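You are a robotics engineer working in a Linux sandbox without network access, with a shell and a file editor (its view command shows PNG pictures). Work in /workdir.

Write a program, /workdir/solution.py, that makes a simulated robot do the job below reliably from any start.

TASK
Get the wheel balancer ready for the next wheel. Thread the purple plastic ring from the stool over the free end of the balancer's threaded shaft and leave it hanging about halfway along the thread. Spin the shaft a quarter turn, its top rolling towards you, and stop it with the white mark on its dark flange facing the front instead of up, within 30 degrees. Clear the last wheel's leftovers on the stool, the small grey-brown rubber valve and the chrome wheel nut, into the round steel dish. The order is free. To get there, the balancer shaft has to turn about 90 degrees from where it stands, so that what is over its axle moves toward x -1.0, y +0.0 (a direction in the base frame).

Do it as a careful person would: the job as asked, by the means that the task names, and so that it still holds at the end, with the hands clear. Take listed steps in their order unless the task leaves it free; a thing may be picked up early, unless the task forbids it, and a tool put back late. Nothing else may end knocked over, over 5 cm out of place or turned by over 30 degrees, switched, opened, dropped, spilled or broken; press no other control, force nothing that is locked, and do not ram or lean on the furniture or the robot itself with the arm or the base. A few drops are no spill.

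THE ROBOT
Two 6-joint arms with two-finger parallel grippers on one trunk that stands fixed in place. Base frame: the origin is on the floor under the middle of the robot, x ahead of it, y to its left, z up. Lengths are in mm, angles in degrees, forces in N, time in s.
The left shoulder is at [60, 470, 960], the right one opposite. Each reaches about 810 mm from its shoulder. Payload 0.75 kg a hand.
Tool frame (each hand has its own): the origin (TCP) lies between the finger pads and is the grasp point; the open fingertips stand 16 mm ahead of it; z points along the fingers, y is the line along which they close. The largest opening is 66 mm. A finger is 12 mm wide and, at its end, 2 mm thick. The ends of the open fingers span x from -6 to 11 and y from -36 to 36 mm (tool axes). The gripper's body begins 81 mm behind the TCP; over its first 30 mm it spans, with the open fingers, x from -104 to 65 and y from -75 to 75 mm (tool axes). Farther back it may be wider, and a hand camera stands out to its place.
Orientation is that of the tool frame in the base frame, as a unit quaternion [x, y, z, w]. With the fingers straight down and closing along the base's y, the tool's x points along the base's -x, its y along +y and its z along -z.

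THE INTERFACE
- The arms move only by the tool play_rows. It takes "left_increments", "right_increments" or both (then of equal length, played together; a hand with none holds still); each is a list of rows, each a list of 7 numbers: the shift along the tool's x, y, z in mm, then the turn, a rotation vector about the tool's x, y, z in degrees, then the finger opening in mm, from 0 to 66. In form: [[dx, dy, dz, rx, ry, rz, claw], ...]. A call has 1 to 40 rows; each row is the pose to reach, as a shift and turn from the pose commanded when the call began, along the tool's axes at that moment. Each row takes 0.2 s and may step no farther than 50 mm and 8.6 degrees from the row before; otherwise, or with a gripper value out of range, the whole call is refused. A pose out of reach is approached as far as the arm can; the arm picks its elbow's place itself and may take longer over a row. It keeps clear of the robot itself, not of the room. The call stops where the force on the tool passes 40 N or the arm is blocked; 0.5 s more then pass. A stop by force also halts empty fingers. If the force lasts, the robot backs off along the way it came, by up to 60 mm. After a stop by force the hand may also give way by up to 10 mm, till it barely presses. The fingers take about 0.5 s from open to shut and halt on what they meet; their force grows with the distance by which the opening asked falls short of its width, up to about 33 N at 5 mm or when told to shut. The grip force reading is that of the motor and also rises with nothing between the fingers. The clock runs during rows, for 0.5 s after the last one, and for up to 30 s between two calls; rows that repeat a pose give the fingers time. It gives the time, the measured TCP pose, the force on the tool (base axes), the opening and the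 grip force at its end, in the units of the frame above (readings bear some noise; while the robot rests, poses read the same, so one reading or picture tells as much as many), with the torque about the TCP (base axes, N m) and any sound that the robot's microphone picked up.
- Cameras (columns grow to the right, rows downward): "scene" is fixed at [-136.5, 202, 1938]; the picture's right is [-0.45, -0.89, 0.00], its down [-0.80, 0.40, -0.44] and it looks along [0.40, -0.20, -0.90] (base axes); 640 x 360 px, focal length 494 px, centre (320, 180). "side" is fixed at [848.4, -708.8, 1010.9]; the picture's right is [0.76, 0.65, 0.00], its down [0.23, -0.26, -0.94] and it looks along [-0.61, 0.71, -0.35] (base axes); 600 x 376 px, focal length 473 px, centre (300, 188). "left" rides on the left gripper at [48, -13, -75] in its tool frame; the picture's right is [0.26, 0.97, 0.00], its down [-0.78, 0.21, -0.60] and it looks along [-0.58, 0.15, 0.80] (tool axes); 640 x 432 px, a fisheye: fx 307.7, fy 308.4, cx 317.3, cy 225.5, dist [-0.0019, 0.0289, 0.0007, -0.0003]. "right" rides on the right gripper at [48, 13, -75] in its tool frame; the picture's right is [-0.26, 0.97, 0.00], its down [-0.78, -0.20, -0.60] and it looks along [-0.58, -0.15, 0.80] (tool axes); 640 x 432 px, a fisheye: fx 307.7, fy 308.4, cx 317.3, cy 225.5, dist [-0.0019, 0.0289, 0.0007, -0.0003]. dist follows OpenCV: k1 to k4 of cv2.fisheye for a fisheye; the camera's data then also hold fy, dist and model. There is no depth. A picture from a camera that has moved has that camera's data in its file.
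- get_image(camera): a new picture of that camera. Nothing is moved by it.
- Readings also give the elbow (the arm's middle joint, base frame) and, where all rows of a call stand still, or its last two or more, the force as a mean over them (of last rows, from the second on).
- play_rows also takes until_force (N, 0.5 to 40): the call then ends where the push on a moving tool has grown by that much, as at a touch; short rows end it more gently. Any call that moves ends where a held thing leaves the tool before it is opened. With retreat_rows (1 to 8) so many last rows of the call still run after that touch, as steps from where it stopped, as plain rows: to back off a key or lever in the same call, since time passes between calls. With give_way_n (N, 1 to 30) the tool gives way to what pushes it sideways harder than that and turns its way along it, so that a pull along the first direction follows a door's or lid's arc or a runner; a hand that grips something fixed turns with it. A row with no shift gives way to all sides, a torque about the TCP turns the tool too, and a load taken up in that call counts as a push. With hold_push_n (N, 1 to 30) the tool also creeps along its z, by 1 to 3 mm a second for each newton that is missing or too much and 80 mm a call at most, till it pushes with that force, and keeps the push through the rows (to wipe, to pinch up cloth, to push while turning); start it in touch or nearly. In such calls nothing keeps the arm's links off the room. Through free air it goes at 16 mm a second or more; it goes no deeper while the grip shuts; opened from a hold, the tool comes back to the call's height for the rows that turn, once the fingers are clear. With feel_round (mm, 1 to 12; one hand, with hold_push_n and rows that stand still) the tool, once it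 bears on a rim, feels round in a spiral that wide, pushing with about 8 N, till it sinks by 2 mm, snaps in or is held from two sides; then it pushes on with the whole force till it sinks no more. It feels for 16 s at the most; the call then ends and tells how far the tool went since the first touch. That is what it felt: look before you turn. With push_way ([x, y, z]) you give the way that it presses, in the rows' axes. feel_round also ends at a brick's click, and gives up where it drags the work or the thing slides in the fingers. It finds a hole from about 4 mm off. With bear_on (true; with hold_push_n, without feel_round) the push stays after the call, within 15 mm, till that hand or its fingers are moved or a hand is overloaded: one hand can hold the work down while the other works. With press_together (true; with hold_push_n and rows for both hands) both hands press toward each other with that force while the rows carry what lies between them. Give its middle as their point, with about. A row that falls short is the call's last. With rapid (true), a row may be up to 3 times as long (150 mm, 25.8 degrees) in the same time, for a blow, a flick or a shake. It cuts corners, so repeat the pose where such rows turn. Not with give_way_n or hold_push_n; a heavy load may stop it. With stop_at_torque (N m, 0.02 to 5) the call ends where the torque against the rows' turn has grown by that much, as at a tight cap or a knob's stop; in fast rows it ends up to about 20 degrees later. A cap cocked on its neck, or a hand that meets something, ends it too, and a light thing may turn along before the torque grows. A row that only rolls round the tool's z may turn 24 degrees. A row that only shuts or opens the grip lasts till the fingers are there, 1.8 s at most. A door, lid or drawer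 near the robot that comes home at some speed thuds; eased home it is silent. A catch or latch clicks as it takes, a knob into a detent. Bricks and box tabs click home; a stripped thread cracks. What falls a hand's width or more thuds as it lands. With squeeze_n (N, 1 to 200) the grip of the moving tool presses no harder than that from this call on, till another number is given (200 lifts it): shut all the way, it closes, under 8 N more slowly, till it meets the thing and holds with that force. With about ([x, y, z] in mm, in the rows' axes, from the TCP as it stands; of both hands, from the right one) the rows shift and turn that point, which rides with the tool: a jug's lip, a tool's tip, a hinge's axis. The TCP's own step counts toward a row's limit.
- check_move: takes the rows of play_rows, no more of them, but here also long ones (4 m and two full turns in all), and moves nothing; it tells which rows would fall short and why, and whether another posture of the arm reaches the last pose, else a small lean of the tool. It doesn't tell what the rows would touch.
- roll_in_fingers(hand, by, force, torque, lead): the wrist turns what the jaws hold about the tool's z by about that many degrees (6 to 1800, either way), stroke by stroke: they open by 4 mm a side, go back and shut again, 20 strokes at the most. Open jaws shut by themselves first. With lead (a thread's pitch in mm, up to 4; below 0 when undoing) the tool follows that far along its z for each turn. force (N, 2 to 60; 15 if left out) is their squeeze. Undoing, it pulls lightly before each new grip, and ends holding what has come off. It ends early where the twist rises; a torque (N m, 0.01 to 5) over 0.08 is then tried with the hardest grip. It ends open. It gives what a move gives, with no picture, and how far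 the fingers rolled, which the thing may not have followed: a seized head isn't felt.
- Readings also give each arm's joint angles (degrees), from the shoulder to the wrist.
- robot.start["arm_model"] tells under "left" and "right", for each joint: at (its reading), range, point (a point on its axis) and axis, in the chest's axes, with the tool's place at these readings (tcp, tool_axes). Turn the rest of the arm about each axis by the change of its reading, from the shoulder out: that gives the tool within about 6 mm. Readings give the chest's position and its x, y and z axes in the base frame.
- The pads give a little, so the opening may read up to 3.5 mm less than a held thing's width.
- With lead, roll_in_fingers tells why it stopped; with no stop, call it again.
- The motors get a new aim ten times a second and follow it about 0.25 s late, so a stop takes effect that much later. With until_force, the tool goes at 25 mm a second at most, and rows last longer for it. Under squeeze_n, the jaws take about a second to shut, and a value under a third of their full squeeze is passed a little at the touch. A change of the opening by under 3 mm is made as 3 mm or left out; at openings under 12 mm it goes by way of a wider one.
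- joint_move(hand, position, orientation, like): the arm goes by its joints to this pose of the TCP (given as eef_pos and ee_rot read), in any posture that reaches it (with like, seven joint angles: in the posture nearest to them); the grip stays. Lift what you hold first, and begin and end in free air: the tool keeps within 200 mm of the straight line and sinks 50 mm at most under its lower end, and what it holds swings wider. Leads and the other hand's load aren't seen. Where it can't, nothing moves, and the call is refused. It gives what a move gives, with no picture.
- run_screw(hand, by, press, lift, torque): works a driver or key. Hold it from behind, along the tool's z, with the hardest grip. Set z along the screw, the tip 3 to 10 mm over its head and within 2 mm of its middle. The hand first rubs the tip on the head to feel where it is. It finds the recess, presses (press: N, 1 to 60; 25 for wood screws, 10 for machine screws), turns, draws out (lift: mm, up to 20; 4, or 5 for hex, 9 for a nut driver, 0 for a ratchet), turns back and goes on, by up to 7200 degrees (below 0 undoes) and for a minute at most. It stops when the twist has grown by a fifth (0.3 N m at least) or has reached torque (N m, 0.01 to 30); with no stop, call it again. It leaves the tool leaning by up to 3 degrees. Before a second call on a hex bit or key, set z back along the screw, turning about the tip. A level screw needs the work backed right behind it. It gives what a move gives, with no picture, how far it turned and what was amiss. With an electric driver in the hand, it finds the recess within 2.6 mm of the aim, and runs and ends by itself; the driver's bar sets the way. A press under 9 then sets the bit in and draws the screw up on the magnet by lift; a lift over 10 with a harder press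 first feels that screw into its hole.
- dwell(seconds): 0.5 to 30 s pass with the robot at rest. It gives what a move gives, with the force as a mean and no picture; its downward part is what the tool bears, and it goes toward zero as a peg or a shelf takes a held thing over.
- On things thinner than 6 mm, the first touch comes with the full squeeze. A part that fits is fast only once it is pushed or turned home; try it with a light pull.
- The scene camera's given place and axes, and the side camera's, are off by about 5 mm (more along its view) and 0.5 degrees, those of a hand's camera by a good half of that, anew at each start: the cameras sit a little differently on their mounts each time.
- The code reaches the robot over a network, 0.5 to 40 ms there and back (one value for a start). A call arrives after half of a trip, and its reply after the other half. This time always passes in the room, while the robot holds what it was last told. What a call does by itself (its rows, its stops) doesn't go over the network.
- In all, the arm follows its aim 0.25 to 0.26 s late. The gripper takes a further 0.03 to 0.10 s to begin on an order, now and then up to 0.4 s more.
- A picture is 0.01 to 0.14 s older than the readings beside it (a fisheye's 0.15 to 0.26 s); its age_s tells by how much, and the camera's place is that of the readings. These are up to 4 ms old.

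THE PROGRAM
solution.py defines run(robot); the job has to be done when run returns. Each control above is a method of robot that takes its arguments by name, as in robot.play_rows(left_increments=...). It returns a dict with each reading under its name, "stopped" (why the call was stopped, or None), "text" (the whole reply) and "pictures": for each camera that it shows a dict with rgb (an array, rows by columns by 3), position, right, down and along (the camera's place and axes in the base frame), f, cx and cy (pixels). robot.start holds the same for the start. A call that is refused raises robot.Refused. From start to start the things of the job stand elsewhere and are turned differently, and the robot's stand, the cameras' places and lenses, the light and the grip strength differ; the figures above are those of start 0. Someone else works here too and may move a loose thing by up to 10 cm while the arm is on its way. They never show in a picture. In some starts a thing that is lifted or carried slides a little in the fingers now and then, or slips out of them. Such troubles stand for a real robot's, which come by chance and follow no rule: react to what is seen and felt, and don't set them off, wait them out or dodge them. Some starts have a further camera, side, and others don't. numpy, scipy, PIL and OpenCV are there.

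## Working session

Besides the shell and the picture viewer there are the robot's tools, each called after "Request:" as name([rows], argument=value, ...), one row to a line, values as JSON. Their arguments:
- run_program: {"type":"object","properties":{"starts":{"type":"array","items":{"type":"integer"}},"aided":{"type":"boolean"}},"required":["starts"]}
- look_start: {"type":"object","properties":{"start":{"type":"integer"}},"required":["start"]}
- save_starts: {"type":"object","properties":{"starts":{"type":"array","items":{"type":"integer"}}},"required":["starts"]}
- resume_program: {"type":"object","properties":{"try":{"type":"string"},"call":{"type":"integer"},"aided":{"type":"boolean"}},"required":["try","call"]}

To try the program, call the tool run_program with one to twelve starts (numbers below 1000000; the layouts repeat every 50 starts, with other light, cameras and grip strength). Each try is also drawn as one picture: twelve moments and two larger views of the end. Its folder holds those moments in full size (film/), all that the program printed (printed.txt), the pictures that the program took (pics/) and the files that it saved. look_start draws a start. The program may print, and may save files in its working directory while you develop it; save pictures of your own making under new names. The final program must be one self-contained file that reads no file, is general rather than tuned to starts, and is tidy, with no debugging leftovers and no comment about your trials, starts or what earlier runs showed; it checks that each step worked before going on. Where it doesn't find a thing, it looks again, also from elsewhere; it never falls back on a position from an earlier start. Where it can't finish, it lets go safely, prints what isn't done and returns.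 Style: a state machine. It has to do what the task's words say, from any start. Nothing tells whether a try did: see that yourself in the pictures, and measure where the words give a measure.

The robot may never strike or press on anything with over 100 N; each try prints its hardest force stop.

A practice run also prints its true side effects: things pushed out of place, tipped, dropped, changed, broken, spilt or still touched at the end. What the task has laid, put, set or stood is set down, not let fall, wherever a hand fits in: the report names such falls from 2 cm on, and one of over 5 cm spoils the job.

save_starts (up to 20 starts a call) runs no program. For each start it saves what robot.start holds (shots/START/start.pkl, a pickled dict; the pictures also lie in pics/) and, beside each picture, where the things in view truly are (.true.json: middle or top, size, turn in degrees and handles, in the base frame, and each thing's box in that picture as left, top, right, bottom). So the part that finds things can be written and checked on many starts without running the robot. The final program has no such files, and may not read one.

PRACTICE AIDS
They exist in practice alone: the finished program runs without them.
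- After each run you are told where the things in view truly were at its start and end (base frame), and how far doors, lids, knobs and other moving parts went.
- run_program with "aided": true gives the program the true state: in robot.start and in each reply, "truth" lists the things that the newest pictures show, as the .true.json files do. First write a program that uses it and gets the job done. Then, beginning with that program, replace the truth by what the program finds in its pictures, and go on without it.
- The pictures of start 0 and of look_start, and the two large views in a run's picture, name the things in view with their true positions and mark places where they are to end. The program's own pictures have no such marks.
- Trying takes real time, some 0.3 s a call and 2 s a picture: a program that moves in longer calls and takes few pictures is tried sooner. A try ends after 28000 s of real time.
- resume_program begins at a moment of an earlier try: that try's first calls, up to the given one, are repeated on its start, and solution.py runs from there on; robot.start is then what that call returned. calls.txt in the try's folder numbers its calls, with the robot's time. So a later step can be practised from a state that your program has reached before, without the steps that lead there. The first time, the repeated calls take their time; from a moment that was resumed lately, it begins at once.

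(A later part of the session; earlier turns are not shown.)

View /workdir/runs/038_start164/film.png

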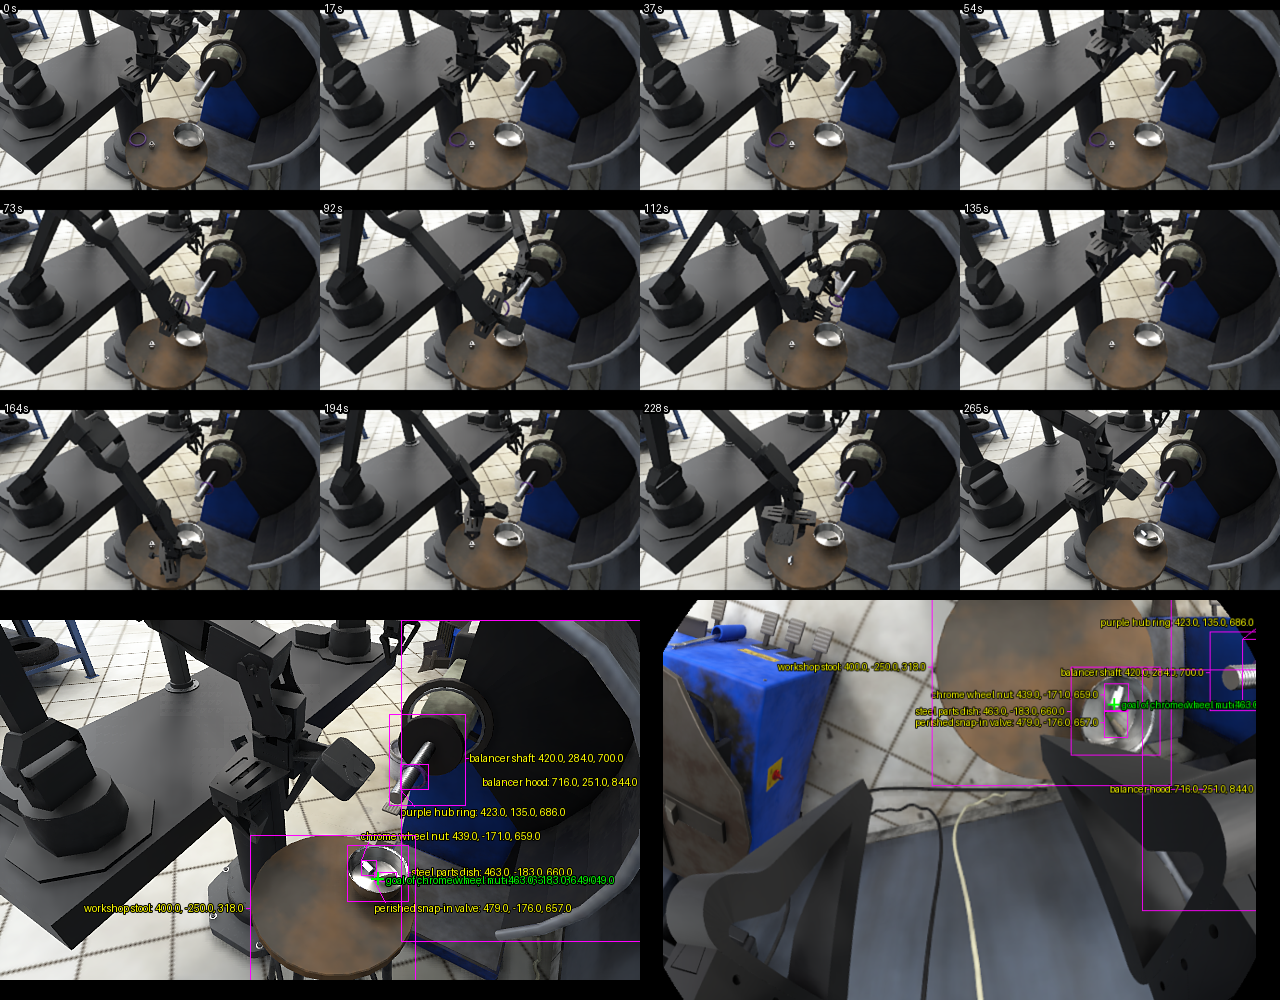

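```bash
cd /workdir && cat runs/038_start164/printed.txt; sed -n 100,160p runs/038_start164/calls.txt | cut -c1-220; ls runs/038_start164/pics | tail -40 | tr '\n' ' '; cat src/g_job.py
```

```text
Setback in SET_DOWN: stopped in row 8 (right hand): the held thing left the tool; the commanded pose is now the measured one
100 164.6 s play_rows
101 167.3 s play_rows
102 170.8 s play_rows
103 170.8 s get_image
104 171.7 s play_rows
105 174.4 s play_rows
106 176.8 s play_rows
107 179.6 s play_rows
108 180.6 s play_rows
109 182.3 s play_rows
110 183.8 s play_rows
111 185.4 s joint_move
112 186.4 s dwell
113 186.5 s get_image
114 190.5 s play_rows
115 192.0 s joint_move
116 194.3 s play_rows
117 194.4 s get_image
118 196.7 s play_rows
119 196.7 s get_image
120 199.7 s play_rows
121 201.2 s play_rows
122 202.2 s play_rows
123 204.8 s play_rows
124 207.8 s play_rows
125 208.7 s play_rows
126 209.7 s play_rows
127 211.5 s joint_move
128 213.9 s play_rows
129 214.8 s play_rows
130 216.4 s play_rows
131 217.8 s joint_move
132 219.6 s play_rows
133 220.8 s joint_move
134 221.8 s dwell
135 221.9 s get_image
136 226.3 s play_rows
137 228.2 s joint_move
138 230.6 s play_rows
139 230.6 s get_image
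140 233.1 s play_rows
141 233.1 s get_image
142 236.2 s play_rows
143 237.2 s play_rows
144 238.7 s play_rows
145 239.7 s play_rows
146 242.4 s play_rows
147 245.9 s play_rows
148 245.9 s get_image
149 246.8 s play_rows
150 249.8 s play_rows
151 251.3 s play_rows
152 254.1 s play_rows
153 255.0 s play_rows
154 256.8 s play_rows
155 258.3 s play_rows
156 260.0 s joint_move
157 261.0 s dwell
158 261.1 s get_image
159 265.0 s joint_move
078_right.json 078_right.png 081_right.json 081_right.png 083_right.json 083_right.png 085_right.json 085_right.png 088_right.json 088_right.png 099_left.json 099_left.png 106_right.json 106_right.png 111_right.json 111_right.png 113_right.json 113_right.png 118_right.json 118_right.png 120_right.json 120_right.png 127_right.json 127_right.png 139_right.json 139_right.png 144_right.json 144_right.png 146_right.json 146_right.png 164_right.json 164_right.png 169_right.json 169_right.png 171_right.json 171_right.png 179_right.json 179_right.png 190_right.json 190_right.png # ---------------------------------------------------------------- the job

class State(enum.Enum):
    CHOOSE = "choose"
    LOCATE_SHAFT = "locate_shaft"
    GAUGE_SHAFT = "gauge_shaft"
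    TURN_SHAFT = "turn_shaft"
    SURVEY_STOOL = "survey_stool"
    PICK = "pick"
    SET_DOWN = "set_down"
    OFFER_RING = "offer_ring"
    TAKE_RING = "take_ring"
    LINE_UP = "line_up"
    THREAD_RING = "thread_ring"
    SLIDE_RING = "slide_ring"
    GIVE_BACK = "give_back"
    RECOVER = "recover"
    FINISH = "finish"
    DONE = "done"


MARK, HANDS = "mark", "hands"
GOALS = {MARK: "the white mark is not turned to the front",
         RING: "the ring does not hang halfway along the thread",
         VALVE: "the valve is not in the dish",
         NUT: "the wheel nut is not in the dish",
         HANDS: "a hand still holds something"}
ROUNDS_PER_GOAL, ROUNDS_PER_SEARCH = 18, 4
MARK_GOAL, MARK_TOLERANCE, RING_TOLERANCE = 90.0, 14.0, 28.0
FLANGE_SQUEEZE = 15.0
FIRM_RING_WIDTH = RING_HEIGHT - 1.8  # A ring that sinks deeper into the pads is apt to roll over in them.
TRAVEL_HEIGHT = {"left": 850.0, "right": 805.0}
PARKING = {"left": np.array([310.0, 200.0, 960.0]), "right": np.array([380.0, -390.0, 960.0])}


class Job:
    """The state machine. Each state is a method that does one step, checks it and names the next state."""

    def __init__(self, robot):
        self.link = Link(robot)
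        self.left, self.right = Arm(self.link, "left"), Arm(self.link, "right")
        self.room = Room()
        self.goal, self.met, self.rounds = None, set(), dict.fromkeys(GOALS, 0)
        self.gauged = self.surveyed = False  # Whether what was seen of the shaft, and of the stool, still holds.
        self.surveys, self.grips = 0, dict.fromkeys(GOALS, 0)
        self.mark = None  # Degrees from straight up toward the robot.
        self.offered = None  # The ring that the right hand holds out, and the left hand's axes for taking it.
        self.entry = None  # The left hand's pose with the ring on the shaft's very end.
        self.ring_along = None  # From the thread's middle, if the ring hangs on it.

    def run(self):
        state = State.CHOOSE
        while state is not State.DONE:
            try:
                state = getattr(self, state.value)()
            except (Setback, ValueError, cv2.error) as setback:
                print(f"Setback in {state.name}: {setback}")
                state = {State.RECOVER: State.CHOOSE, State.FINISH: State.DONE}.get(state, State.RECOVER)
        for goal, shortfall in GOALS.items():
            if goal not in self.met:
                print(f"Not done: {shortfall}.")

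    # ------------------------------------------------------------ steering

    def choose(self):
        """The next step toward the first goal that is neither met nor given up. The last goal is empty hands."""
        if self.left.load is None and self.right.load is None:
            self.met.add(HANDS)
        else:
            self.met.discard(HANDS)
        pending = [goal for goal in GOALS if goal not in self.met and self.rounds[goal] < ROUNDS_PER_GOAL]
        if not pending:
            return State.FINISH
        self.goal = pending[0]
        self.rounds[self.goal] += 1
        if self.right.load is not None or (self.left.load is not None and not self.left_has_ring()):
            return State.RECOVER
        if self.left.load is not None:
            return State.LINE_UP if self.goal is RING else State.GIVE_BACK
        if self.goal in (MARK, RING) and not self.gauged:
            return State.LOCATE_SHAFT if self.room.shaft is None else State.GAUGE_SHAFT
        if self.goal is MARK:
            return State.TURN_SHAFT
        if self.goal is RING and self.ring_along is not None:
            return State.SLIDE_RING
        return State.PICK if self.surveyed and self.goal in self.room.on_seat else State.SURVEY_STOOL

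    def recover(self):
        """Get both hands clear. The left keeps a well-held ring for another go; other loads go back on the seat."""
        left, right = self.left, self.right
        self.surveyed = False
        self.surveys += 1
        if left.load is None:
            self.park(left)
        else:
            too_near = left.position[1] - self.room.shaft.at(-THREAD_LENGTH / 2 - 60)[1]
            left.move(left.position - max(too_near, 0) * LEFT, pace=8)
        if right.load is not None:
            self.put_back(right)
        self.park(right)
        if left.load is not None and not self.left_has_ring():
            if self.ring_in_pinch(left) is not None:
                self.put_back(left)
            self.park(left)
        return State.CHOOSE

    def finish(self):
        for arm in (self.left, self.right):
            if arm.load is None:
                self.park(arm)
        return State.DONE

    def put_back(self, arm):
        room, opening = self.room, arm.opening + 20
        options = carrying_axes(arm, room.stool, arm.load.rest_axes)
        position, axes = plan_set_down(room, arm, room.seat_spots(), options, opening)
        above = position + NUT.carrying_height * UP
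        arm.move(at_height(arm.position, max(arm.position[2], above[2])))
        arm.follow(arm.route(above, axes))
        arm.move(position, axes, pace=8)
        arm.grip(opening)
        arm.load = None

    def rise(self, arm):
        """Back the empty hand out along its fingers, then take it up to where it can swing freely."""
        height = TRAVEL_HEIGHT[arm.side]
        if arm.claw == 0:
            arm.grip(min(arm.opening + 20, WIDE_OPEN))
        if arm.position[2] < height - 15:
            arm.move(arm.position - 25 * arm.axes[:, 2], hold=0, learn=False)
            arm.move(at_height(arm.position, max(arm.position[2], height)), hold=1)

    def park(self, arm):
        """Take the empty hand well away from the work; it first draws back if it has no room to swing."""
        place = PARKING[arm.side]
        if norm(arm.position - place) < 30:
            return
        self.rise(arm)
        try:
            arm.swing(place, DOWN)
        except OutOfReach:
            arm.move((arm.position + place) / 2)
            arm.swing(place, DOWN)

    # ------------------------------------------------------------ the shaft

    def locate_shaft(self):
        arm = self.left
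        arm.look()
        places = np.array([(295.0, 165, 960), (335, 235, 960), (275, 95, 960)])
        for view in arm.views((place, turn(-20 * LEFT) @ DOWN) for place in places):
            rough = spot_shaft(view)
            shaft = None if rough is None else find_shaft(view, rough)
            if shaft is not None:
                break
        else:
            raise Setback("the shaft is not in sight")
        middle, axes = at_height(shaft.middle, SHAFT_HEIGHT), turn(180 * UP) @ DOWN
        lengthwise = [middle[1]]
        arm.swing(middle + 120 * UP, axes)
        for height in (100, 60):
            arm.move(middle + height * UP, axes)
            shaft = find_shaft(arm.look(), middle)
            if shaft is None:
                raise Setback("the thread is not where it was seen")
            lengthwise.append(shaft.middle[1])
            middle = shaft.at(np.median(lengthwise) - shaft.middle[1])
        self.room.shaft = Shaft(middle, LEFT)
        arm.move(middle + 120 * UP, axes)
        return State.GAUGE_SHAFT

    def see_shaft(self, view):
        """The thread and the flange, or None for each that is not seen."""
        shaft = find_shaft(view, self.room.shaft.middle)
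        return shaft, None if shaft is None else find_flange(view, shaft)

    def gauge_shaft(self):
        """Read the mark's angle, and the ring's place if it hangs on the thread."""
        arm, known = self.left, self.room.shaft
        self.mark = self.ring_along = None
        self.met -= {MARK, RING}
        arm.grip(WIDE_OPEN)
        eyes = known.at(90) + 260 * round_shaft([47, 30, 60, 10])
        for view in arm.views(arm.viewpoint(eye, known.at(110), LEFT, 15) for eye in eyes):
            shaft, flange = self.see_shaft(view)
            if flange is not None:
                self.mark = flange.mark if self.mark is None else self.mark
                self.ring_along = find_hanging_ring(view, shaft) if self.ring_along is None else self.ring_along
            if self.mark is not None and (self.ring_along is not None or self.entry is None):
                break
        if self.ring_along is not None and abs(self.ring_along) < RING_TOLERANCE:
            self.met.add(RING)
        if self.mark is not None and abs(self.mark - MARK_GOAL) < MARK_TOLERANCE:
            self.met.add(MARK)
        if self.mark is None and self.goal is MARK:
            self.rounds[MARK] += ROUNDS_PER_SEARCH
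            raise Setback("the white mark is not in sight")
        self.gauged = True
        return State.CHOOSE

    def turn_shaft(self):
        """Pinch the flange lightly near its rim and draw it round along an arc over the top."""
        arm, stroke = self.left, np.clip(MARK_GOAL - self.mark, -88, 88)
        self.gauged = False
        hub = self.room.shaft.at((THREAD_LENGTH + FLANGE_WIDTH) / 2) - DOWN @ PAD
        start = (FLANGE_RADIUS - 9) * round_shaft(-stroke / 2)
        arc = (FLANGE_RADIUS - 9) * round_shaft(stroke * (arm.eased(abs(stroke) / 4) - 0.5))
        arm.swing(hub + [-10, -50, 165], DOWN)
        arm.move(hub + [-10, -50, 135], DOWN)
        shaft, flange = self.see_shaft(arm.look())
        if flange is None:
            raise Setback("the flange is not where it was seen")
        hub[1] = arm.position[1] + (shaft.at(flange.along) - arm.position) @ shaft.axis
        axes = frame(across(-UP, shaft.axis), shaft.axis)
        arm.move(at_height(hub + start, hub[2] + 125), axes, hold=0, learn=False)
        arm.settle(hub + start, axes, tolerance=3, pace=12)
        arm.grip(0, FLANGE_SQUEEZE)
        if not FLANGE_WIDTH - 6 < arm.opening < FLANGE_WIDTH + 12:
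            raise Setback("the fingers do not have the flange")
        hub[1] = arm.position[1]
        arm.follow([(hub + point, axes) for point in arc], learn=False)
        arm.grip(WIDE_OPEN)
        arm.move(arm.position + 90 * UP)
        return State.GAUGE_SHAFT

    # ------------------------------------------------------------ the stool

    def survey_stool(self):
        """Find the seat, the dish and the loose things, from another side each time."""
        arm, room = self.right, self.room
        sides = np.array([(-120, 0, 440), (-60, -110, 360), (-130, 70, 360), (-40, 0, 320)])
        self.rise(arm)
        arm.grip(WIDE_OPEN)
        focus = spot_stool(arm.look()) if room.stool is None else room.stool
        if focus is None:
            focus = at_height(SEARCH_RIGHT, STOOL_HEIGHT)
        for _ in range(len(sides) + 1):
            order = np.roll(sides, -self.surveys, axis=0)
            view = next(arm.views(arm.viewpoint(focus + side, focus, LEFT, 22) for side in order), None)
            stool = None if view is None else find_stool(view)
            if stool is not None and norm(stool - focus) > 70:
                focus = stool
                continue
            dish = None if stool is None else find_dish(view, stool)
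            if dish is not None:
                self.note_seat(view, stool, dish)
                if self.goal in self.met or self.goal in room.on_seat:
                    self.surveyed = True
                    return State.CHOOSE
            self.surveys += 1
        self.rounds[self.goal] += ROUNDS_PER_SEARCH
        raise Setback(f"the {self.goal.name} is not in sight")

    def note_seat(self, view, stool, dish):
        """A part is cleared once it is gone from the seat, and is seen in the dish or was let go there."""
        room = self.room
        if room.dish is not None:
            room.shift(dish - room.dish)
        room.stool, room.dish = stool, dish
        sightings = {kind: self.sight(view, kind, stool, STOOL_RADIUS + 10) for kind in (RING, VALVE, NUT)}
        room.on_seat = {kind: sighting for kind, sighting in sightings.items() if sighting is not None}
        floor = dish + DISH_FLOOR * UP
        glimpses = {VALVE: find_valve(view, floor, DISH_BORE, room.within_dish, on_steel=True),
                    NUT: find_standing_nut(view, floor, DISH_BORE, room.within_dish)}
        room.in_dish.update({kind: glimpse for kind, glimpse in glimpses.items() if glimpse.score > kind.least_score})
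        self.met = (self.met | set(room.in_dish)) - set(room.on_seat)

    def sight(self, view, kind, centre, reach):
        """A thing on the seat within reach of a point, or None."""
        def allowed(points):
            return self.room.on_bare_seat(points) & (np.linalg.norm((points - centre)[..., :2], axis=-1) < reach)

        if kind is RING:
            ring = find_ring(view, UP, 6, centre + RING_HEIGHT / 2 * UP)
            if ring is None or abs(ring.centre[2] - centre[2]) > 0.15 * norm(ring.centre - view.position):
                return None
            sighting = Sighting(ring.centre - RING_HEIGHT / 2 * UP, ring.quality)
            if norm(ring.centre - view.position) > 200:
                sighting.centre = view.on_plane(view.project(sighting.centre), centre[2])
            return sighting if allowed(sighting.centre) else None
        if kind is VALVE:
            valve = find_valve(view, centre, reach, allowed)
            return valve if valve.score > VALVE.least_score else None
        standing = find_standing_nut(view, centre, reach, allowed)
        if standing.score > NUT.least_score:
            return standing
        lying = find_lying_nut(view, centre, reach, allowed)
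        return lying if lying.score > 0.05 else None

    def update_dish(self, view, expected=None):
        dish = find_dish(view, self.room.stool, expected)
        if dish is not None:
            self.room.shift(dish - self.room.dish, dish_only=True)
        return dish is not None

    def look_closer(self, drift, around):
        """Find the thing anew, and the things around it. A shift within `drift` is the arm's and applies to all."""
        room, kind, view = self.room, self.goal, self.right.look()
        expected = room.on_seat[kind].centre
        sighting = self.sight(view, kind, expected, 75)
        if sighting is None:
            raise Setback(f"the {kind.name} is no longer where it was seen")
        moved = sighting.centre - expected
        room.shift(moved if norm(moved) < drift else moved * UP)
        room.on_seat[kind] = sighting
        if around:
            self.update_dish(view)
            for other, known in room.on_seat.items():
                if other is not kind and norm(known.centre - sighting.centre) < 110:
                    room.on_seat[other] = self.sight(view, other, known.centre, 50) or known

    def pick(self):
        """Close in on the thing, looking again at each stage; grip it, lift it and check that it came along."""
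        arm, room, kind = self.right, self.room, self.goal
        far, near = 80.0, kind.slack + 14
        self.surveyed = False
        position, axes = plan_grasp(room, arm, kind)
        self.rise(arm)
        arm.grip(kind.opening)
        arm.swing(at_height(position - far * axes[:, 2], TRAVEL_HEIGHT[arm.side]), axes)
        stand_off, drift = far, 65.0
        for look in range(1, 9):
            arm.follow(arm.route(position - stand_off * axes[:, 2], axes))
            self.look_closer(drift, around=stand_off == far)
            drift = 20.0
            present, (position, axes) = axes, plan_grasp(room, arm, kind, axes, 0.08 * look * look)
            aside, twist = norm(across(position - arm.position, axes[:, 2])), angle_between(axes, present)
            if stand_off == near and aside < 5 and twist < 8:
                break
            if stand_off == near and (aside > 20 or twist > 25):
                arm.move(arm.position - (far - near) * present[:, 2])
            stand_off = near if aside < 20 and twist < 25 else far
        else:
            raise Setback(f"the hand does not get over the {kind.name}")
        position = self.close_on(position, axes)
        arm.load = Load((kind.outline(room.on_seat.pop(kind)) - position) @ axes, axes)
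        self.check_part()
        arm.move(position + 12 * UP, hold=1, learn=False)
        arm.move(plan_lift(room, arm, position + kind.carrying_height * UP), pace=12)
        self.check_part()
        return State.OFFER_RING if kind is RING else State.SET_DOWN

    def close_on(self, position, axes):
        """Shut the fingers at a pose, and tell where. The hand goes deeper by as much as fingers that close aslant
        rise off the seat, and a little deeper for each earlier grip on the same thing."""
        arm, kind = self.right, self.goal
        arm.settle(position, axes, tolerance=2.5, pace=6)
        deeper = abs(axes[2, 1]) * (kind.opening - kind.least_width) / 2 + 1.5 * min(self.grips[kind], 3)
        self.grips[kind] += 1
        if deeper > 1:
            position = position + deeper * axes[:, 2]
            arm.move(position, axes, hold=1, learn=False)
        arm.grip(0)
        return position

    def check_part(self):
        if self.right.opening < self.goal.least_width:
            self.right.load = None
            raise Setback(f"the {self.goal.name} is not between the fingers")

    def set_down(self):
        """Carry the part over the rim, lower it to the dish's floor and let go. One that has slid lands early."""
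        arm, room, kind = self.right, self.room, self.goal
        opening = arm.opening + 12
        position, axes = plan_set_down(room, arm, room.dish_spots(), carrying_axes(arm, room.dish, arm.axes), opening)
        for _ in range(4):
            arm.follow(arm.route(position + (kind.carrying_height - DISH_FLOOR - 2) * UP, axes))
            self.check_part()
            if not self.update_dish(arm.look(), room.dish):
                raise Setback("the dish is no longer where it was seen")
            position, axes = plan_set_down(room, arm, room.dish_spots(), [axes], opening)
            if norm(across(position - arm.position, UP)) < 15:
                break
        else:
            raise Setback("the hand does not get over the dish")
        arm.move(at_height(position, arm.position[2]), axes, hold=0, learn=False)
        arm.move(position, axes, pace=8, learn=False)
        shortfall = arm.position - position
        if shortfall[2] > kind.slack or norm(across(shortfall, UP)) > arm.BLOCKED:
            raise Setback(f"the {kind.name} does not go down into the dish")
        self.check_part()
        arm.grip(opening)
        centre, arm.load = position + axes @ arm.load.outline.mean(axis=0), None
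        axis = unit(across(axes[:, 0], UP)) if kind is VALVE else None
        room.in_dish[kind] = Sighting(at_height(centre, room.dish[2] + DISH_FLOOR), 1.0, axis)
        arm.move(arm.position + 75 * UP, pace=12)
        return State.SURVEY_STOOL

    # ------------------------------------------------------------ the ring

    def ring_in_pinch(self, arm):
        """The ring that a hand holds by its wall, in the tool frame; or None. The hand's load is set to match."""
        view = arm.look()
        ring = find_ring(view, -view.tool_axes[:, 2], 25, view.from_tool(RING_IN_PINCH), least_quality=0.25)
        if ring is None or norm(ring.centre - view.tool) > 50:
            arm.load = None
            return None
        ring = Ring(view.to_tool(ring.centre), ring.normal @ view.tool_axes, ring.quality)
        arm.load = Load(ring.outline(), DOWN @ frame(-ring.normal, LEFT).T)
        return ring

    def ring_in_right(self):
        ring = self.ring_in_pinch(self.right)
        if ring is None:
            raise Setback("the ring is not between the fingers")
        return ring

    def left_has_ring(self):
        """Whether the left hand's opening is that of the ring held by its faces."""
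        return abs(self.left.opening - RING_HEIGHT) < 4

    def offer_ring(self):
        """The right hand holds the ring out over the seat and the left hand comes up to it."""
        left, right = self.left, self.right
        giving, (position, axes) = plan_hand_over(self.room, left, right, self.ring_in_right())
        right.follow(right.route(*giving))
        held = self.ring_in_right()
        self.offered = Ring(right.position + right.axes @ held.centre, right.axes @ held.normal, held.quality), axes
        left.grip(50)
        left.swing(position - 80 * axes[:, 2], axes)
        return State.TAKE_RING

    def take_ring(self):
        """The left hand takes the ring by its faces, which leaves its bore free; it grips anew till it is firm."""
        left, right, (ring, axes) = self.left, self.right, self.offered
        stand_off, holds = 60.0, [RING_IN_GRIP + [shift, 0, 0] for shift in (0, 3, -3, 1)]
        for look in range(16):
            left.move(ring.centre - axes @ holds[0] - stand_off * axes[:, 2], axes, pace=12)
            view, expected = left.look(), ring.centre
            ring = find_ring(view, ring.normal, 15, expected)
            if ring is None or norm(ring.centre - expected) > 25 + stand_off:
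                self.ring_in_right()
                raise Setback("the left hand does not see the ring")
            miss = view.to_tool(ring.centre) - holds[0]
            if stand_off > 0:
                axes = frame(across(axes[:, 2], ring.normal), -ring.normal)
            elif np.all(np.abs(miss) < np.array([3, 5, 2]) * (1 + look / 15)):
                left.grip(0)
                holds.pop(0)
                if self.left_has_ring() and (left.opening > FIRM_RING_WIDTH or not holds):
                    break
                left.grip(50)
                holds = holds or [RING_IN_GRIP]
            stand_off = 26.0 if stand_off > 26 or norm(miss[:2]) > 12 else 0.0
        else:
            raise Setback("the left hand does not get hold of the ring")
        right.grip(RING.opening)
        left.load, right.load = Load(Ring(RING_IN_GRIP, -LEFT, 1.0).outline()), None
        right.move(right.position - 60 * right.axes[:, 2])
        return State.LINE_UP

    def line_up(self):
        """The left hand brings the ring in front of the shaft's end while the right camera looks through it."""
        left, right, end = self.left, self.right, self.room.shaft.at(-THREAD_LENGTH / 2)
        stages = [np.array(offset) for offset in ((0, -40, 100), (0, -34, 60), (0, -26, 0), (0, -14, 0))]
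        axes = plan_threading(left, end)
        self.gauged = False
        left.follow(left.route(end + stages[0] - axes @ RING_IN_GRIP, axes))
        right.grip(WIDE_OPEN)
        eyes = end + [(-50, -220, 48), (-20, -240, 60), (-70, -200, 60)]
        for view in right.views(right.viewpoint(eye, end, -AHEAD, 18) for eye in eyes):
            seen_end = find_shaft_end(view, end)
            if seen_end is not None:
                break
        else:
            raise Setback("the shaft's end is not in sight")
        target = seen_end - 2.5 * across(axes[:, 2], LEFT)
        for look in range(10):
            ring = find_ring(view, -axes[:, 1], 15, target + stages[0])
            if ring is None or not self.left_has_ring():
                raise Setback("the ring is not seen in the left hand")
            entry = left.position + left.axes @ RING_IN_GRIP + target - ring.centre
            aside = norm(across(target + stages[0] - ring.centre, LEFT))
            if len(stages) == 1 and aside < 2.5:
                break
            if len(stages) > 2 or (len(stages) == 2 and aside < 10):
                stages.pop(0)
            if look == 0:
                axes = plan_threading(left, entry)
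            left.move(entry + stages[0] - axes @ RING_IN_GRIP, axes, pace=12)
            view = right.look()
        else:
            raise Setback("the ring does not line up with the shaft")
        if norm(across(entry - end, LEFT)) > 45:
            raise Setback("the two cameras disagree on where the shaft's end is")
        self.entry = entry - axes @ RING_IN_GRIP, axes
        return State.THREAD_RING

    def thread_ring(self):
        """Ease the ring over the end, carry it to the thread's middle, lower it and let go."""
        arm, (entry, axes) = self.left, self.entry
        arm.move(entry + 25 * LEFT, axes, pace=6)
        if (arm.position - entry) @ LEFT < 14 or not self.left_has_ring():
            raise Setback("the ring does not go over the shaft's end")
        middle = entry + THREAD_LENGTH / 2 * LEFT
        try:
            arm.move(middle, axes, pace=10)
            arm.move(middle - 5 * UP, axes)
        finally:
            arm.load = None
        arm.grip(36)
        arm.move(arm.position - 90 * axes[:, 2])
        return State.GAUGE_SHAFT

    def give_back(self):
        """The right hand takes the ring by its wall again, so as to lay it on the seat."""
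        left, right = self.left, self.right
        (position, axes), offering = plan_hand_over(self.room, left, right, Ring(RING_IN_PINCH, -UP, 1.0))
        self.park(right)
        left.move(at_height(left.position, max(left.position[2], offering[0][2])))
        left.follow(left.route(*offering))
        right.grip(RING.opening)
        right.swing(position - 80 * axes[:, 2], axes)
        for stand_off in (50.0, 24.0, 24.0, -3.0):
            ring = find_ring(right.look(), -axes[:, 2], 15, position + axes @ RING_IN_PINCH)
            if ring is None:
                raise Setback("the right hand does not see the ring")
            position = ring.centre - axes @ RING_IN_PINCH
            right.settle(position - stand_off * axes[:, 2], axes, tolerance=2.5, pace=8)
        right.grip(0)
        if norm(self.ring_in_right().centre - RING_IN_PINCH) > 10:
            right.load = None
            raise Setback("the right hand does not get hold of the ring")
        left.grip(50)
        left.load = None
        left.move(left.position - 60 * left.axes[:, 2])
        self.ring_in_right()
        return State.RECOVER

    def slide_ring(self):
        """Straddle the thread beyond the ring with open fingers and push the ring to the middle."""
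        arm, shaft, side = self.left, self.room.shaft, np.sign(self.ring_along)
        self.gauged = False
        start = shaft.at(min(self.ring_along + side * 32, THREAD_LENGTH / 2 - 18)) + 4 * UP
        goal = shaft.at(side * 8) + 4 * UP
        axes = np.array([turn(-lean * AHEAD) @ turn(90 * UP) @ DOWN for lean in (0, 10, 20, 30)])
        lifts = np.tile([0 * UP, 110 * UP, goal - start], (len(axes), 1, 1))
        _, axes = best_pose(arm, np.tile(start, (len(axes), 1)), axes, -np.arange(len(axes)), lifts)
        self.park(self.right)
        arm.grip(56)
        arm.swing(start + 110 * UP, axes)
        arm.move(start + 55 * UP, axes)
        arm.settle(start, axes, tolerance=3, pace=10)
        arm.move(goal, axes, pace=8)
        arm.move(goal + side * 25 * LEFT, axes, hold=0, learn=False)
        arm.move(arm.position + 110 * UP)
        return State.GAUGE_SHAFT


def run(robot):
    Job(robot).run()
```

Request:
run_program(starts=[172,173,174,175,176,177,178,179,180,181,182,183])

```text
start 172: the program ran to its end; ended at 229 s after 146 calls; force stops 0; side effects: none; picture: runs/039_start172/film.png
truly, at the start (base frame, mm): purple hub ring middle [325.0, -106.0, 640.0], turned -11.0 degrees; balancer shaft thread top [420.0, 190.0, 718.0], turned 0.0 degrees; balancer shaft middle [420.0, 334.0, 700.0], turned to 0.0 degrees (shut 0.0, open 360.0); perished snap-in valve middle [346.0, -248.0, 644.0], turned -18.0 degrees; top dish top [476.0, -187.0, 649.0], turned 161.0 degrees; chrome wheel nut middle [448.0, -301.0, 650.0], turned 36.0 degrees; balancer hood middle [716.0, 301.0, 844.0], turned to 72.0 degrees (shut 0.0, open 72.0); steel parts dish middle [476.0, -187.0, 660.0], turned 161.0 degrees
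truly, at the end (base frame, mm): purple hub ring middle [424.0, 190.0, 686.0], turned 2.0 degrees; balancer shaft thread top [420.0, 190.0, 718.0], turned 0.0 degrees; balancer shaft middle [420.0, 334.0, 700.0], turned to 95.5 degrees (shut 0.0, open 360.0); perished snap-in valve middle [481.0, -174.0, 658.0], turned -16.0 degrees; top dish top [476.0, -187.0, 649.0], turned 161.0 degrees; chrome wheel nut middle [454.0, -200.0, 664.0], turned 40.0 degrees; steel parts dish middle [476.0, -187.0, 660.0], turned 161.0 degrees; balancer hood middle [716.0, 301.0, 844.0], turned to 72.0 degrees (shut 0.0, open 72.0)
truly, parts that move: balancer shaft turns from 0 (shut) to 360 (open) degrees: 0 at the start, 0 to 95.5 on the way, 95.5 at the end; balancer hood turns from 0 (shut) to 72 (open) degrees: 72 at the start, 72 to 72 on the way, 72 at the end; distance gauge arm slides from 0 (shut) to 190 (open) mm: -0 at the start, -0 to -0 on the way, -0 at the end

start 173: the program ran to its end; ended at 234 s after 146 calls; force stops 0; side effects: none; picture: runs/039_start173/film.png
truly, at the start (base frame, mm): purple hub ring middle [304.0, -163.0, 640.0], turned -156.0 degrees; balancer shaft thread top [420.0, 190.0, 718.0], turned 0.0 degrees; balancer shaft middle [420.0, 334.0, 700.0], turned to 0.0 degrees (shut 0.0, open 360.0); perished snap-in valve middle [338.0, -230.0, 644.0], turned -91.0 degrees; top dish top [464.0, -144.0, 649.0], turned 1.0 degrees; chrome wheel nut middle [499.0, -295.0, 650.0], turned 132.0 degrees; steel parts dish middle [464.0, -144.0, 660.0], turned 1.0 degrees
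truly, at the end (base frame, mm): purple hub ring middle [421.0, 191.0, 686.0], turned 178.0 degrees; balancer shaft thread top [420.0, 190.0, 718.0], turned 0.0 degrees; balancer shaft middle [420.0, 334.0, 700.0], turned to 89.1 degrees (shut 0.0, open 360.0); perished snap-in valve middle [481.0, -148.0, 658.0], turned -90.0 degrees; top dish top [464.0, -144.0, 649.0], turned 1.0 degrees; chrome wheel nut middle [437.0, -146.0, 664.0], turned 115.0 degrees; steel parts dish middle [464.0, -144.0, 660.0], turned 1.0 degrees; balancer hood middle [716.0, 301.0, 844.0], turned to 72.0 degrees (shut 0.0, open 72.0)
truly, parts that move: balancer shaft turns from 0 (shut) to 360 (open) degrees: 0 at the start, 0 to 89.1 on the way, 89.1 at the end; balancer hood turns from 0 (shut) to 72 (open) degrees: 72 at the start, 72 to 72 on the way, 72 at the end; distance gauge arm slides from 0 (shut) to 190 (open) mm: -0 at the start, -0 to -0 on the way, -0 at the end

start 174: the program ran to its end; ended at 220 s after 138 calls; force stops 0; side effects: none; picture: runs/039_start174/film.png
truly, at the start (base frame, mm): purple hub ring middle [305.0, -185.0, 640.0], turned 94.0 degrees; balancer shaft thread top [420.0, 140.0, 718.0], turned 0.0 degrees; balancer shaft middle [420.0, 284.0, 700.0], turned to 0.0 degrees (shut 0.0, open 360.0); perished snap-in valve middle [306.0, -281.0, 644.0], turned 52.0 degrees; top dish top [473.0, -225.0, 649.0], turned -93.0 degrees; chrome wheel nut middle [300.0, -347.0, 650.0], turned 146.0 degrees; steel parts dish middle [473.0, -225.0, 660.0], turned -93.0 degrees; workshop stool middle [400.0, -250.0, 318.0], turned -90.0 degrees
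truly, at the end (base frame, mm): purple hub ring middle [423.0, 139.0, 686.0], turned 179.0 degrees; balancer shaft thread top [420.0, 140.0, 718.0], turned 0.0 degrees; balancer shaft middle [420.0, 284.0, 700.0], turned to 91.1 degrees (shut 0.0, open 360.0); perished snap-in valve middle [457.0, -217.0, 658.0], turned 52.0 degrees; top dish top [473.0, -225.0, 649.0], turned -93.0 degrees; chrome wheel nut middle [488.0, -223.0, 664.0], turned 125.0 degrees; steel parts dish middle [473.0, -225.0, 660.0], turned -93.0 degrees; balancer hood middle [716.0, 251.0, 844.0], turned to 72.0 degrees (shut 0.0, open 72.0); workshop stool middle [400.0, -250.0, 318.0], turned -90.0 degrees
truly, parts that move: balancer shaft turns from 0 (shut) to 360 (open) degrees: 0 at the start, 0 to 91.1 on the way, 91.1 at the end; balancer hood turns from 0 (shut) to 72 (open) degrees: 72 at the start, 72 to 72 on the way, 72 at the end; distance gauge arm slides from 0 (shut) to 190 (open) mm: -0 at the start, -0 to -0 on the way, -0 at the end

start 175: the program ran to its end; ended at 251 s after 157 calls; force stops 0; side effects: none; picture: runs/039_start175/film.png
truly, at the start (base frame, mm): purple hub ring middle [267.0, -208.0, 640.0], turned 62.0 degrees; balancer shaft thread top [370.0, 140.0, 718.0], turned 0.0 degrees; balancer shaft middle [370.0, 284.0, 700.0], turned to 0.0 degrees (shut 0.0, open 360.0); perished snap-in valve middle [289.0, -344.0, 644.0], turned 109.0 degrees; top dish top [415.0, -202.0, 649.0], turned 48.0 degrees; chrome wheel nut middle [250.0, -287.0, 650.0], turned 20.0 degrees; steel parts dish middle [415.0, -202.0, 660.0], turned 48.0 degrees; workshop stool middle [350.0, -250.0, 318.0], turned -90.0 degrees
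truly, at the end (base frame, mm): purple hub ring middle [374.0, 140.0, 686.0], turned -178.0 degrees; balancer shaft thread top [370.0, 140.0, 718.0], turned 0.0 degrees; balancer shaft middle [370.0, 284.0, 700.0], turned to 94.5 degrees (shut 0.0, open 360.0); perished snap-in valve middle [394.0, -203.0, 658.0], turned 89.0 degrees; top dish top [415.0, -202.0, 649.0], turned 48.0 degrees; chrome wheel nut middle [422.0, -184.0, 664.0], turned -123.0 degrees; steel parts dish middle [415.0, -202.0, 660.0], turned 48.0 degrees; balancer hood middle [666.0, 251.0, 844.0], turned to 72.0 degrees (shut 0.0, open 72.0); distance gauge arm middle [408.0, 592.0, 802.0], slid to -0.0 (shut 0.0, open 190.0); workshop stool middle [350.0, -250.0, 318.0], turned -90.0 degrees
truly, parts that move: balancer shaft turns from 0 (shut) to 360 (open) degrees: 0 at the start, 0 to 94.5 on the way, 94.5 at the end; balancer hood turns from 0 (shut) to 72 (open) degrees: 72 at the start, 72 to 72 on the way, 72 at the end; distance gauge arm slides from 0 (shut) to 190 (open) mm: -0 at the start, -0 to -0 on the way, -0 at the end
Setback in PICK: the ring is no longer where it was seen

start 176: the program ran to its end; ended at 225 s after 140 calls; force stops 0; side effects: none; picture: runs/039_start176/film.png
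truly, at the start (base frame, mm): purple hub ring middle [317.0, -178.0, 640.0], turned -1.0 degrees; balancer shaft thread top [420.0, 190.0, 718.0], turned 0.0 degrees; balancer shaft middle [420.0, 334.0, 700.0], turned to 0.0 degrees (shut 0.0, open 360.0); perished snap-in valve middle [350.0, -270.0, 644.0], turned 0.0 degrees; top dish top [447.0, -276.0, 649.0], turned 166.0 degrees; chrome wheel nut middle [301.0, -302.0, 650.0], turned 121.0 degrees; steel parts dish middle [447.0, -276.0, 660.0], turned 166.0 degrees; workshop stool middle [400.0, -200.0, 318.0], turned -90.0 degrees
truly, at the end (base frame, mm): purple hub ring middle [419.0, 197.0, 687.0], turned -6.0 degrees; balancer shaft thread top [420.0, 190.0, 718.0], turned 0.0 degrees; balancer shaft middle [420.0, 334.0, 700.0], turned to 92.9 degrees (shut 0.0, open 360.0); perished snap-in valve middle [466.0, -267.0, 658.0], turned 0.0 degrees; top dish top [447.0, -276.0, 649.0], turned 166.0 degrees; chrome wheel nut middle [430.0, -275.0, 664.0], turned 102.0 degrees; steel parts dish middle [447.0, -276.0, 660.0], turned 166.0 degrees; balancer hood middle [716.0, 301.0, 844.0], turned to 72.0 degrees (shut 0.0, open 72.0)
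truly, parts that move: balancer shaft turns from 0 (shut) to 360 (open) degrees: 0 at the start, 0 to 92.9 on the way, 92.9 at the end; balancer hood turns from 0 (shut) to 72 (open) degrees: 72 at the start, 72 to 72 on the way, 72 at the end; distance gauge arm slides from 0 (shut) to 190 (open) mm: -0 at the start, -0 to -0 on the way, -0 at the end

start 177: the program ran to its end; ended at 245 s after 157 calls; force stops 0; side effects: none; picture: runs/039_start177/film.png
truly, at the start (base frame, mm): purple hub ring middle [362.0, -127.0, 640.0], turned 180.0 degrees; balancer shaft thread top [420.0, 140.0, 718.0], turned 0.0 degrees; balancer shaft middle [420.0, 284.0, 700.0], turned to 0.0 degrees (shut 0.0, open 360.0); perished snap-in valve middle [301.0, -286.0, 644.0], turned 173.0 degrees; top dish top [475.0, -211.0, 649.0], turned -3.0 degrees; chrome wheel nut middle [500.0, -340.0, 650.0], turned 64.0 degrees; steel parts dish middle [475.0, -211.0, 660.0], turned -3.0 degrees; workshop stool middle [400.0, -250.0, 318.0], turned -90.0 degrees
truly, at the end (base frame, mm): purple hub ring middle [417.0, 141.0, 686.0], turned 180.0 degrees; balancer shaft thread top [420.0, 140.0, 718.0], turned 0.0 degrees; balancer shaft middle [420.0, 284.0, 700.0], turned to 92.3 degrees (shut 0.0, open 360.0); perished snap-in valve middle [479.0, -195.0, 658.0], turned 173.0 degrees; top dish top [475.0, -211.0, 649.0], turned -3.0 degrees; chrome wheel nut middle [452.0, -221.0, 664.0], turned 90.0 degrees; steel parts dish middle [475.0, -211.0, 660.0], turned -3.0 degrees; balancer hood middle [716.0, 251.0, 844.0], turned to 72.0 degrees (shut 0.0, open 72.0); workshop stool middle [400.0, -250.0, 318.0], turned -90.0 degrees; distance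 gauge arm middle [458.0, 592.0, 802.0], slid to -0.0 (shut 0.0, open 190.0)
truly, parts that move: balancer shaft turns from 0 (shut) to 360 (open) degrees: 0 at the start, 0 to 92.3 on the way, 92.3 at the end; balancer hood turns from 0 (shut) to 72 (open) degrees: 72 at the start, 72 to 72 on the way, 72 at the end; distance gauge arm slides from 0 (shut) to 190 (open) mm: -0 at the start, -0 to -0 on the way, -0 at the end
Setback in PICK: stopped in row 5 (right hand): the held thing left the tool; the commanded pose is now the measured one

start 178: the program ran to its end; ended at 233 s after 142 calls; force stops 0; side effects: none; picture: runs/039_start178/film.png
truly, at the start (base frame, mm): purple hub ring middle [431.0, -92.0, 640.0], turned 109.0 degrees; balancer shaft thread top [520.0, 240.0, 718.0], turned 0.0 degrees; balancer shaft middle [520.0, 384.0, 700.0], turned to 0.0 degrees (shut 0.0, open 360.0); perished snap-in valve middle [388.0, -196.0, 644.0], turned -12.0 degrees; top dish top [589.0, -117.0, 649.0], turned 79.0 degrees; chrome wheel nut middle [542.0, -216.0, 650.0], turned 2.0 degrees; steel parts dish middle [589.0, -117.0, 660.0], turned 79.0 degrees; workshop stool middle [500.0, -150.0, 318.0], turned -90.0 degrees
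truly, at the end (base frame, mm): purple hub ring middle [524.0, 246.0, 686.0], turned -177.0 degrees; balancer shaft thread top [520.0, 240.0, 718.0], turned 0.0 degrees; balancer shaft middle [520.0, 384.0, 700.0], turned to 92.8 degrees (shut 0.0, open 360.0); perished snap-in valve middle [602.0, -124.0, 658.0], turned 169.0 degrees; top dish top [589.0, -117.0, 649.0], turned 80.0 degrees; chrome wheel nut middle [584.0, -108.0, 664.0], turned 2.0 degrees
truly, parts that move: balancer shaft turns from 0 (shut) to 360 (open) degrees: 0 at the start, 0 to 92.8 on the way, 92.8 at the end; balancer hood turns from 0 (shut) to 72 (open) degrees: 72 at the start, 72 to 72 on the way, 72 at the end; distance gauge arm slides from 0 (shut) to 190 (open) mm: -0 at the start, -0 to -0 on the way, -0 at the end

start 179: the program ran to its end; ended at 240 s after 152 calls; force stops 0; side effects: none; picture: runs/039_start179/film.png
truly, at the start (base frame, mm): purple hub ring middle [335.0, -297.0, 640.0], turned 10.0 degrees; balancer shaft thread top [470.0, 140.0, 718.0], turned 0.0 degrees; balancer shaft middle [470.0, 284.0, 700.0], turned to 0.0 degrees (shut 0.0, open 360.0); perished snap-in valve middle [409.0, -350.0, 644.0], turned -169.0 degrees; top dish top [525.0, -223.0, 649.0], turned 103.0 degrees; chrome wheel nut middle [548.0, -359.0, 650.0], turned -154.0 degrees; steel parts dish middle [525.0, -223.0, 660.0], turned 103.0 degrees; balancer hood middle [766.0, 251.0, 844.0], turned to 72.0 degrees (shut 0.0, open 72.0)
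truly, at the end (base frame, mm): purple hub ring middle [474.0, 136.0, 686.0], turned -1.0 degrees; balancer shaft thread top [470.0, 140.0, 718.0], turned 0.0 degrees; balancer shaft middle [470.0, 284.0, 700.0], turned to 91.5 degrees (shut 0.0, open 360.0); perished snap-in valve middle [519.0, -204.0, 658.0], turned -174.0 degrees; top dish top [525.0, -223.0, 649.0], turned 103.0 degrees; chrome wheel nut middle [542.0, -217.0, 664.0], turned 179.0 degrees; steel parts dish middle [525.0, -223.0, 660.0], turned 103.0 degrees; workshop stool middle [450.0, -250.0, 318.0], turned -90.0 degrees
truly, parts that move: balancer shaft turns from 0 (shut) to 360 (open) degrees: 0 at the start, 0 to 91.5 on the way, 91.5 at the end; balancer hood turns from 0 (shut) to 72 (open) degrees: 72 at the start, 72 to 72 on the way, 72 at the end; distance gauge arm slides from 0 (shut) to 190 (open) mm: -0 at the start, -0 to -0 on the way, -0 at the end

start 180: the program ran to its end; ended at 229 s after 143 calls; force stops 0; side effects: none; picture: runs/039_start180/film.png
truly, at the start (base frame, mm): purple hub ring middle [402.0, -245.0, 640.0], turned -103.0 degrees; balancer shaft thread top [470.0, 190.0, 718.0], turned 0.0 degrees; balancer shaft middle [470.0, 334.0, 700.0], turned to 0.0 degrees (shut 0.0, open 360.0); perished snap-in valve middle [327.0, -280.0, 644.0], turned -10.0 degrees; top dish top [528.0, -147.0, 649.0], turned 84.0 degrees; chrome wheel nut middle [526.0, -277.0, 650.0], turned 71.0 degrees; steel parts dish middle [528.0, -147.0, 660.0], turned 84.0 degrees; workshop stool middle [450.0, -200.0, 318.0], turned -90.0 degrees; balancer hood middle [766.0, 301.0, 844.0], turned to 72.0 degrees (shut 0.0, open 72.0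)
truly, at the end (base frame, mm): purple hub ring middle [472.0, 192.0, 686.0], turned -1.0 degrees; balancer shaft thread top [470.0, 190.0, 718.0], turned 0.0 degrees; balancer shaft middle [470.0, 334.0, 700.0], turned to 90.2 degrees (shut 0.0, open 360.0); perished snap-in valve middle [511.0, -154.0, 658.0], turned -29.0 degrees; top dish top [528.0, -147.0, 649.0], turned 84.0 degrees; chrome wheel nut middle [540.0, -143.0, 664.0], turned 33.0 degrees; steel parts dish middle [528.0, -147.0, 660.0], turned 84.0 degrees
truly, parts that move: balancer shaft turns from 0 (shut) to 360 (open) degrees: 0 at the start, 0 to 90.2 on the way, 90.2 at the end; balancer hood turns from 0 (shut) to 72 (open) degrees: 72 at the start, 72 to 72 on the way, 72 at the end; distance gauge arm slides from 0 (shut) to 190 (open) mm: -0 at the start, -0 to -0 on the way, -0 at the end

start 181: the program ran to its end; ended at 238 s after 150 calls; force stops 0; side effects: none; picture: runs/039_start181/film.png
truly, at the start (base frame, mm): purple hub ring middle [344.0, -136.0, 640.0], turned 6.0 degrees; balancer shaft thread top [470.0, 190.0, 718.0], turned 0.0 degrees; balancer shaft middle [470.0, 334.0, 700.0], turned to 0.0 degrees (shut 0.0, open 360.0); perished snap-in valve middle [357.0, -277.0, 644.0], turned -17.0 degrees; top dish top [495.0, -129.0, 649.0], turned -5.0 degrees; chrome wheel nut middle [437.0, -280.0, 650.0], turned 18.0 degrees; steel parts dish middle [495.0, -129.0, 660.0], turned -5.0 degrees; balancer hood middle [766.0, 301.0, 844.0], turned to 72.0 degrees (shut 0.0, open 72.0); workshop stool middle [450.0, -200.0, 318.0], turned -90.0 degrees
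truly, at the end (base frame, mm): purple hub ring middle [469.0, 190.0, 687.0], turned 1.0 degrees; balancer shaft thread top [470.0, 190.0, 718.0], turned 0.0 degrees; balancer shaft middle [470.0, 334.0, 700.0], turned to 92.5 degrees (shut 0.0, open 360.0); perished snap-in valve middle [497.0, -149.0, 658.0], turned -16.0 degrees; top dish top [495.0, -129.0, 649.0], turned -5.0 degrees; chrome wheel nut middle [483.0, -122.0, 664.0], turned -37.0 degrees; steel parts dish middle [495.0, -129.0, 660.0], turned -5.0 degrees
truly, parts that move: balancer shaft turns from 0 (shut) to 360 (open) degrees: 0 at the start, 0 to 92.5 on the way, 92.5 at the end; balancer hood turns from 0 (shut) to 72 (open) degrees: 72 at the start, 72 to 72 on the way, 72 at the end; distance gauge arm slides from 0 (shut) to 190 (open) mm: -0 at the start, -0 to -0 on the way, -0 at the end

start 182: the program ran to its end; ended at 277 s after 176 calls; force stops 0; side effects: none; picture: runs/039_start182/film.png
truly, at the start (base frame, mm): purple hub ring middle [319.0, -216.0, 640.0], turned -132.0 degrees; balancer shaft thread top [420.0, 140.0, 718.0], turned 0.0 degrees; balancer shaft middle [420.0, 284.0, 700.0], turned to 0.0 degrees (shut 0.0, open 360.0); perished snap-in valve middle [344.0, -304.0, 644.0], turned -109.0 degrees; top dish top [454.0, -286.0, 649.0], turned -174.0 degrees; chrome wheel nut middle [345.0, -355.0, 650.0], turned -64.0 degrees; steel parts dish middle [454.0, -286.0, 660.0], turned -174.0 degrees; balancer hood middle [716.0, 251.0, 844.0], turned to 72.0 degrees (shut 0.0, open 72.0); workshop stool middle [400.0, -250.0, 318.0], turned -90.0 degrees
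truly, at the end (base frame, mm): purple hub ring middle [424.0, 139.0, 686.0], turned -178.0 degrees; balancer shaft thread top [420.0, 140.0, 718.0], turned 0.0 degrees; balancer shaft middle [420.0, 284.0, 700.0], turned to 91.7 degrees (shut 0.0, open 360.0); perished snap-in valve middle [461.0, -304.0, 658.0], turned -114.0 degrees; top dish top [454.0, -286.0, 649.0], turned -174.0 degrees; chrome wheel nut middle [466.0, -268.0, 664.0], turned -27.0 degrees; steel parts dish middle [454.0, -286.0, 660.0], turned -174.0 degrees; balancer hood middle [716.0, 251.0, 844.0], turned to 72.0 degrees (shut 0.0, open 72.0); workshop stool middle [400.0, -250.0, 318.0], turned -90.0 degrees; distance gauge arm middle [458.0, 592.0, 802.0], slid to -0.0 (shut 0.0, open 190.0)
truly, parts that move: balancer shaft turns from 0 (shut) to 360 (open) degrees: 0 at the start, 0 to 91.7 on the way, 91.7 at the end; balancer hood turns from 0 (shut) to 72 (open) degrees: 72 at the start, 72 to 72 on the way, 72 at the end; distance gauge arm slides from 0 (shut) to 190 (open) mm: -0 at the start, -0 to -0 on the way, -0 at the end
Setback in PICK: the ring is no longer where it was seen
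Setback in OFFER_RING: the ring is not between the fingers

start 183: the program ran to its end; ended at 219 s after 140 calls; force stops 0; side effects: none; picture: runs/039_start183/film.png
truly, at the start (base frame, mm): purple hub ring middle [260.0, -171.0, 640.0], turned -74.0 degrees; balancer shaft thread top [370.0, 140.0, 718.0], turned 0.0 degrees; balancer shaft middle [370.0, 284.0, 700.0], turned to 0.0 degrees (shut 0.0, open 360.0); perished snap-in valve middle [329.0, -336.0, 644.0], turned 81.0 degrees; top dish top [415.0, -215.0, 649.0], turned -101.0 degrees; chrome wheel nut middle [392.0, -345.0, 650.0], turned -77.0 degrees; balancer hood middle [666.0, 251.0, 844.0], turned to 72.0 degrees (shut 0.0, open 72.0); steel parts dish middle [415.0, -215.0, 660.0], turned -101.0 degrees
truly, at the end (base frame, mm): purple hub ring middle [370.0, 141.0, 687.0], turned 177.0 degrees; balancer shaft thread top [370.0, 140.0, 718.0], turned 0.0 degrees; balancer shaft middle [370.0, 284.0, 700.0], turned to 92.7 degrees (shut 0.0, open 360.0); perished snap-in valve middle [433.0, -218.0, 658.0], turned 80.0 degrees; top dish top [415.0, -215.0, 649.0], turned -101.0 degrees; chrome wheel nut middle [390.0, -216.0, 664.0], turned -95.0 degrees; steel parts dish middle [415.0, -215.0, 660.0], turned -101.0 degrees; balancer hood middle [666.0, 251.0, 844.0], turned to 72.0 degrees (shut 0.0, open 72.0); distance gauge arm middle [408.0, 592.0, 802.0], slid to -0.0 (shut 0.0, open 190.0); workshop stool middle [350.0, -250.0, 318.0], turned -90.0 degrees
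truly, parts that move: balancer shaft turns from 0 (shut) to 360 (open) degrees: 0 at the start, 0 to 92.7 on the way, 92.7 at the end; balancer hood turns from 0 (shut) to 72 (open) degrees: 72 at the start, 72 to 72 on the way, 72 at the end; distance gauge arm slides from 0 (shut) to 190 (open) mm: -0 at the start, -0 to -0 on the way, -0 at the end
```

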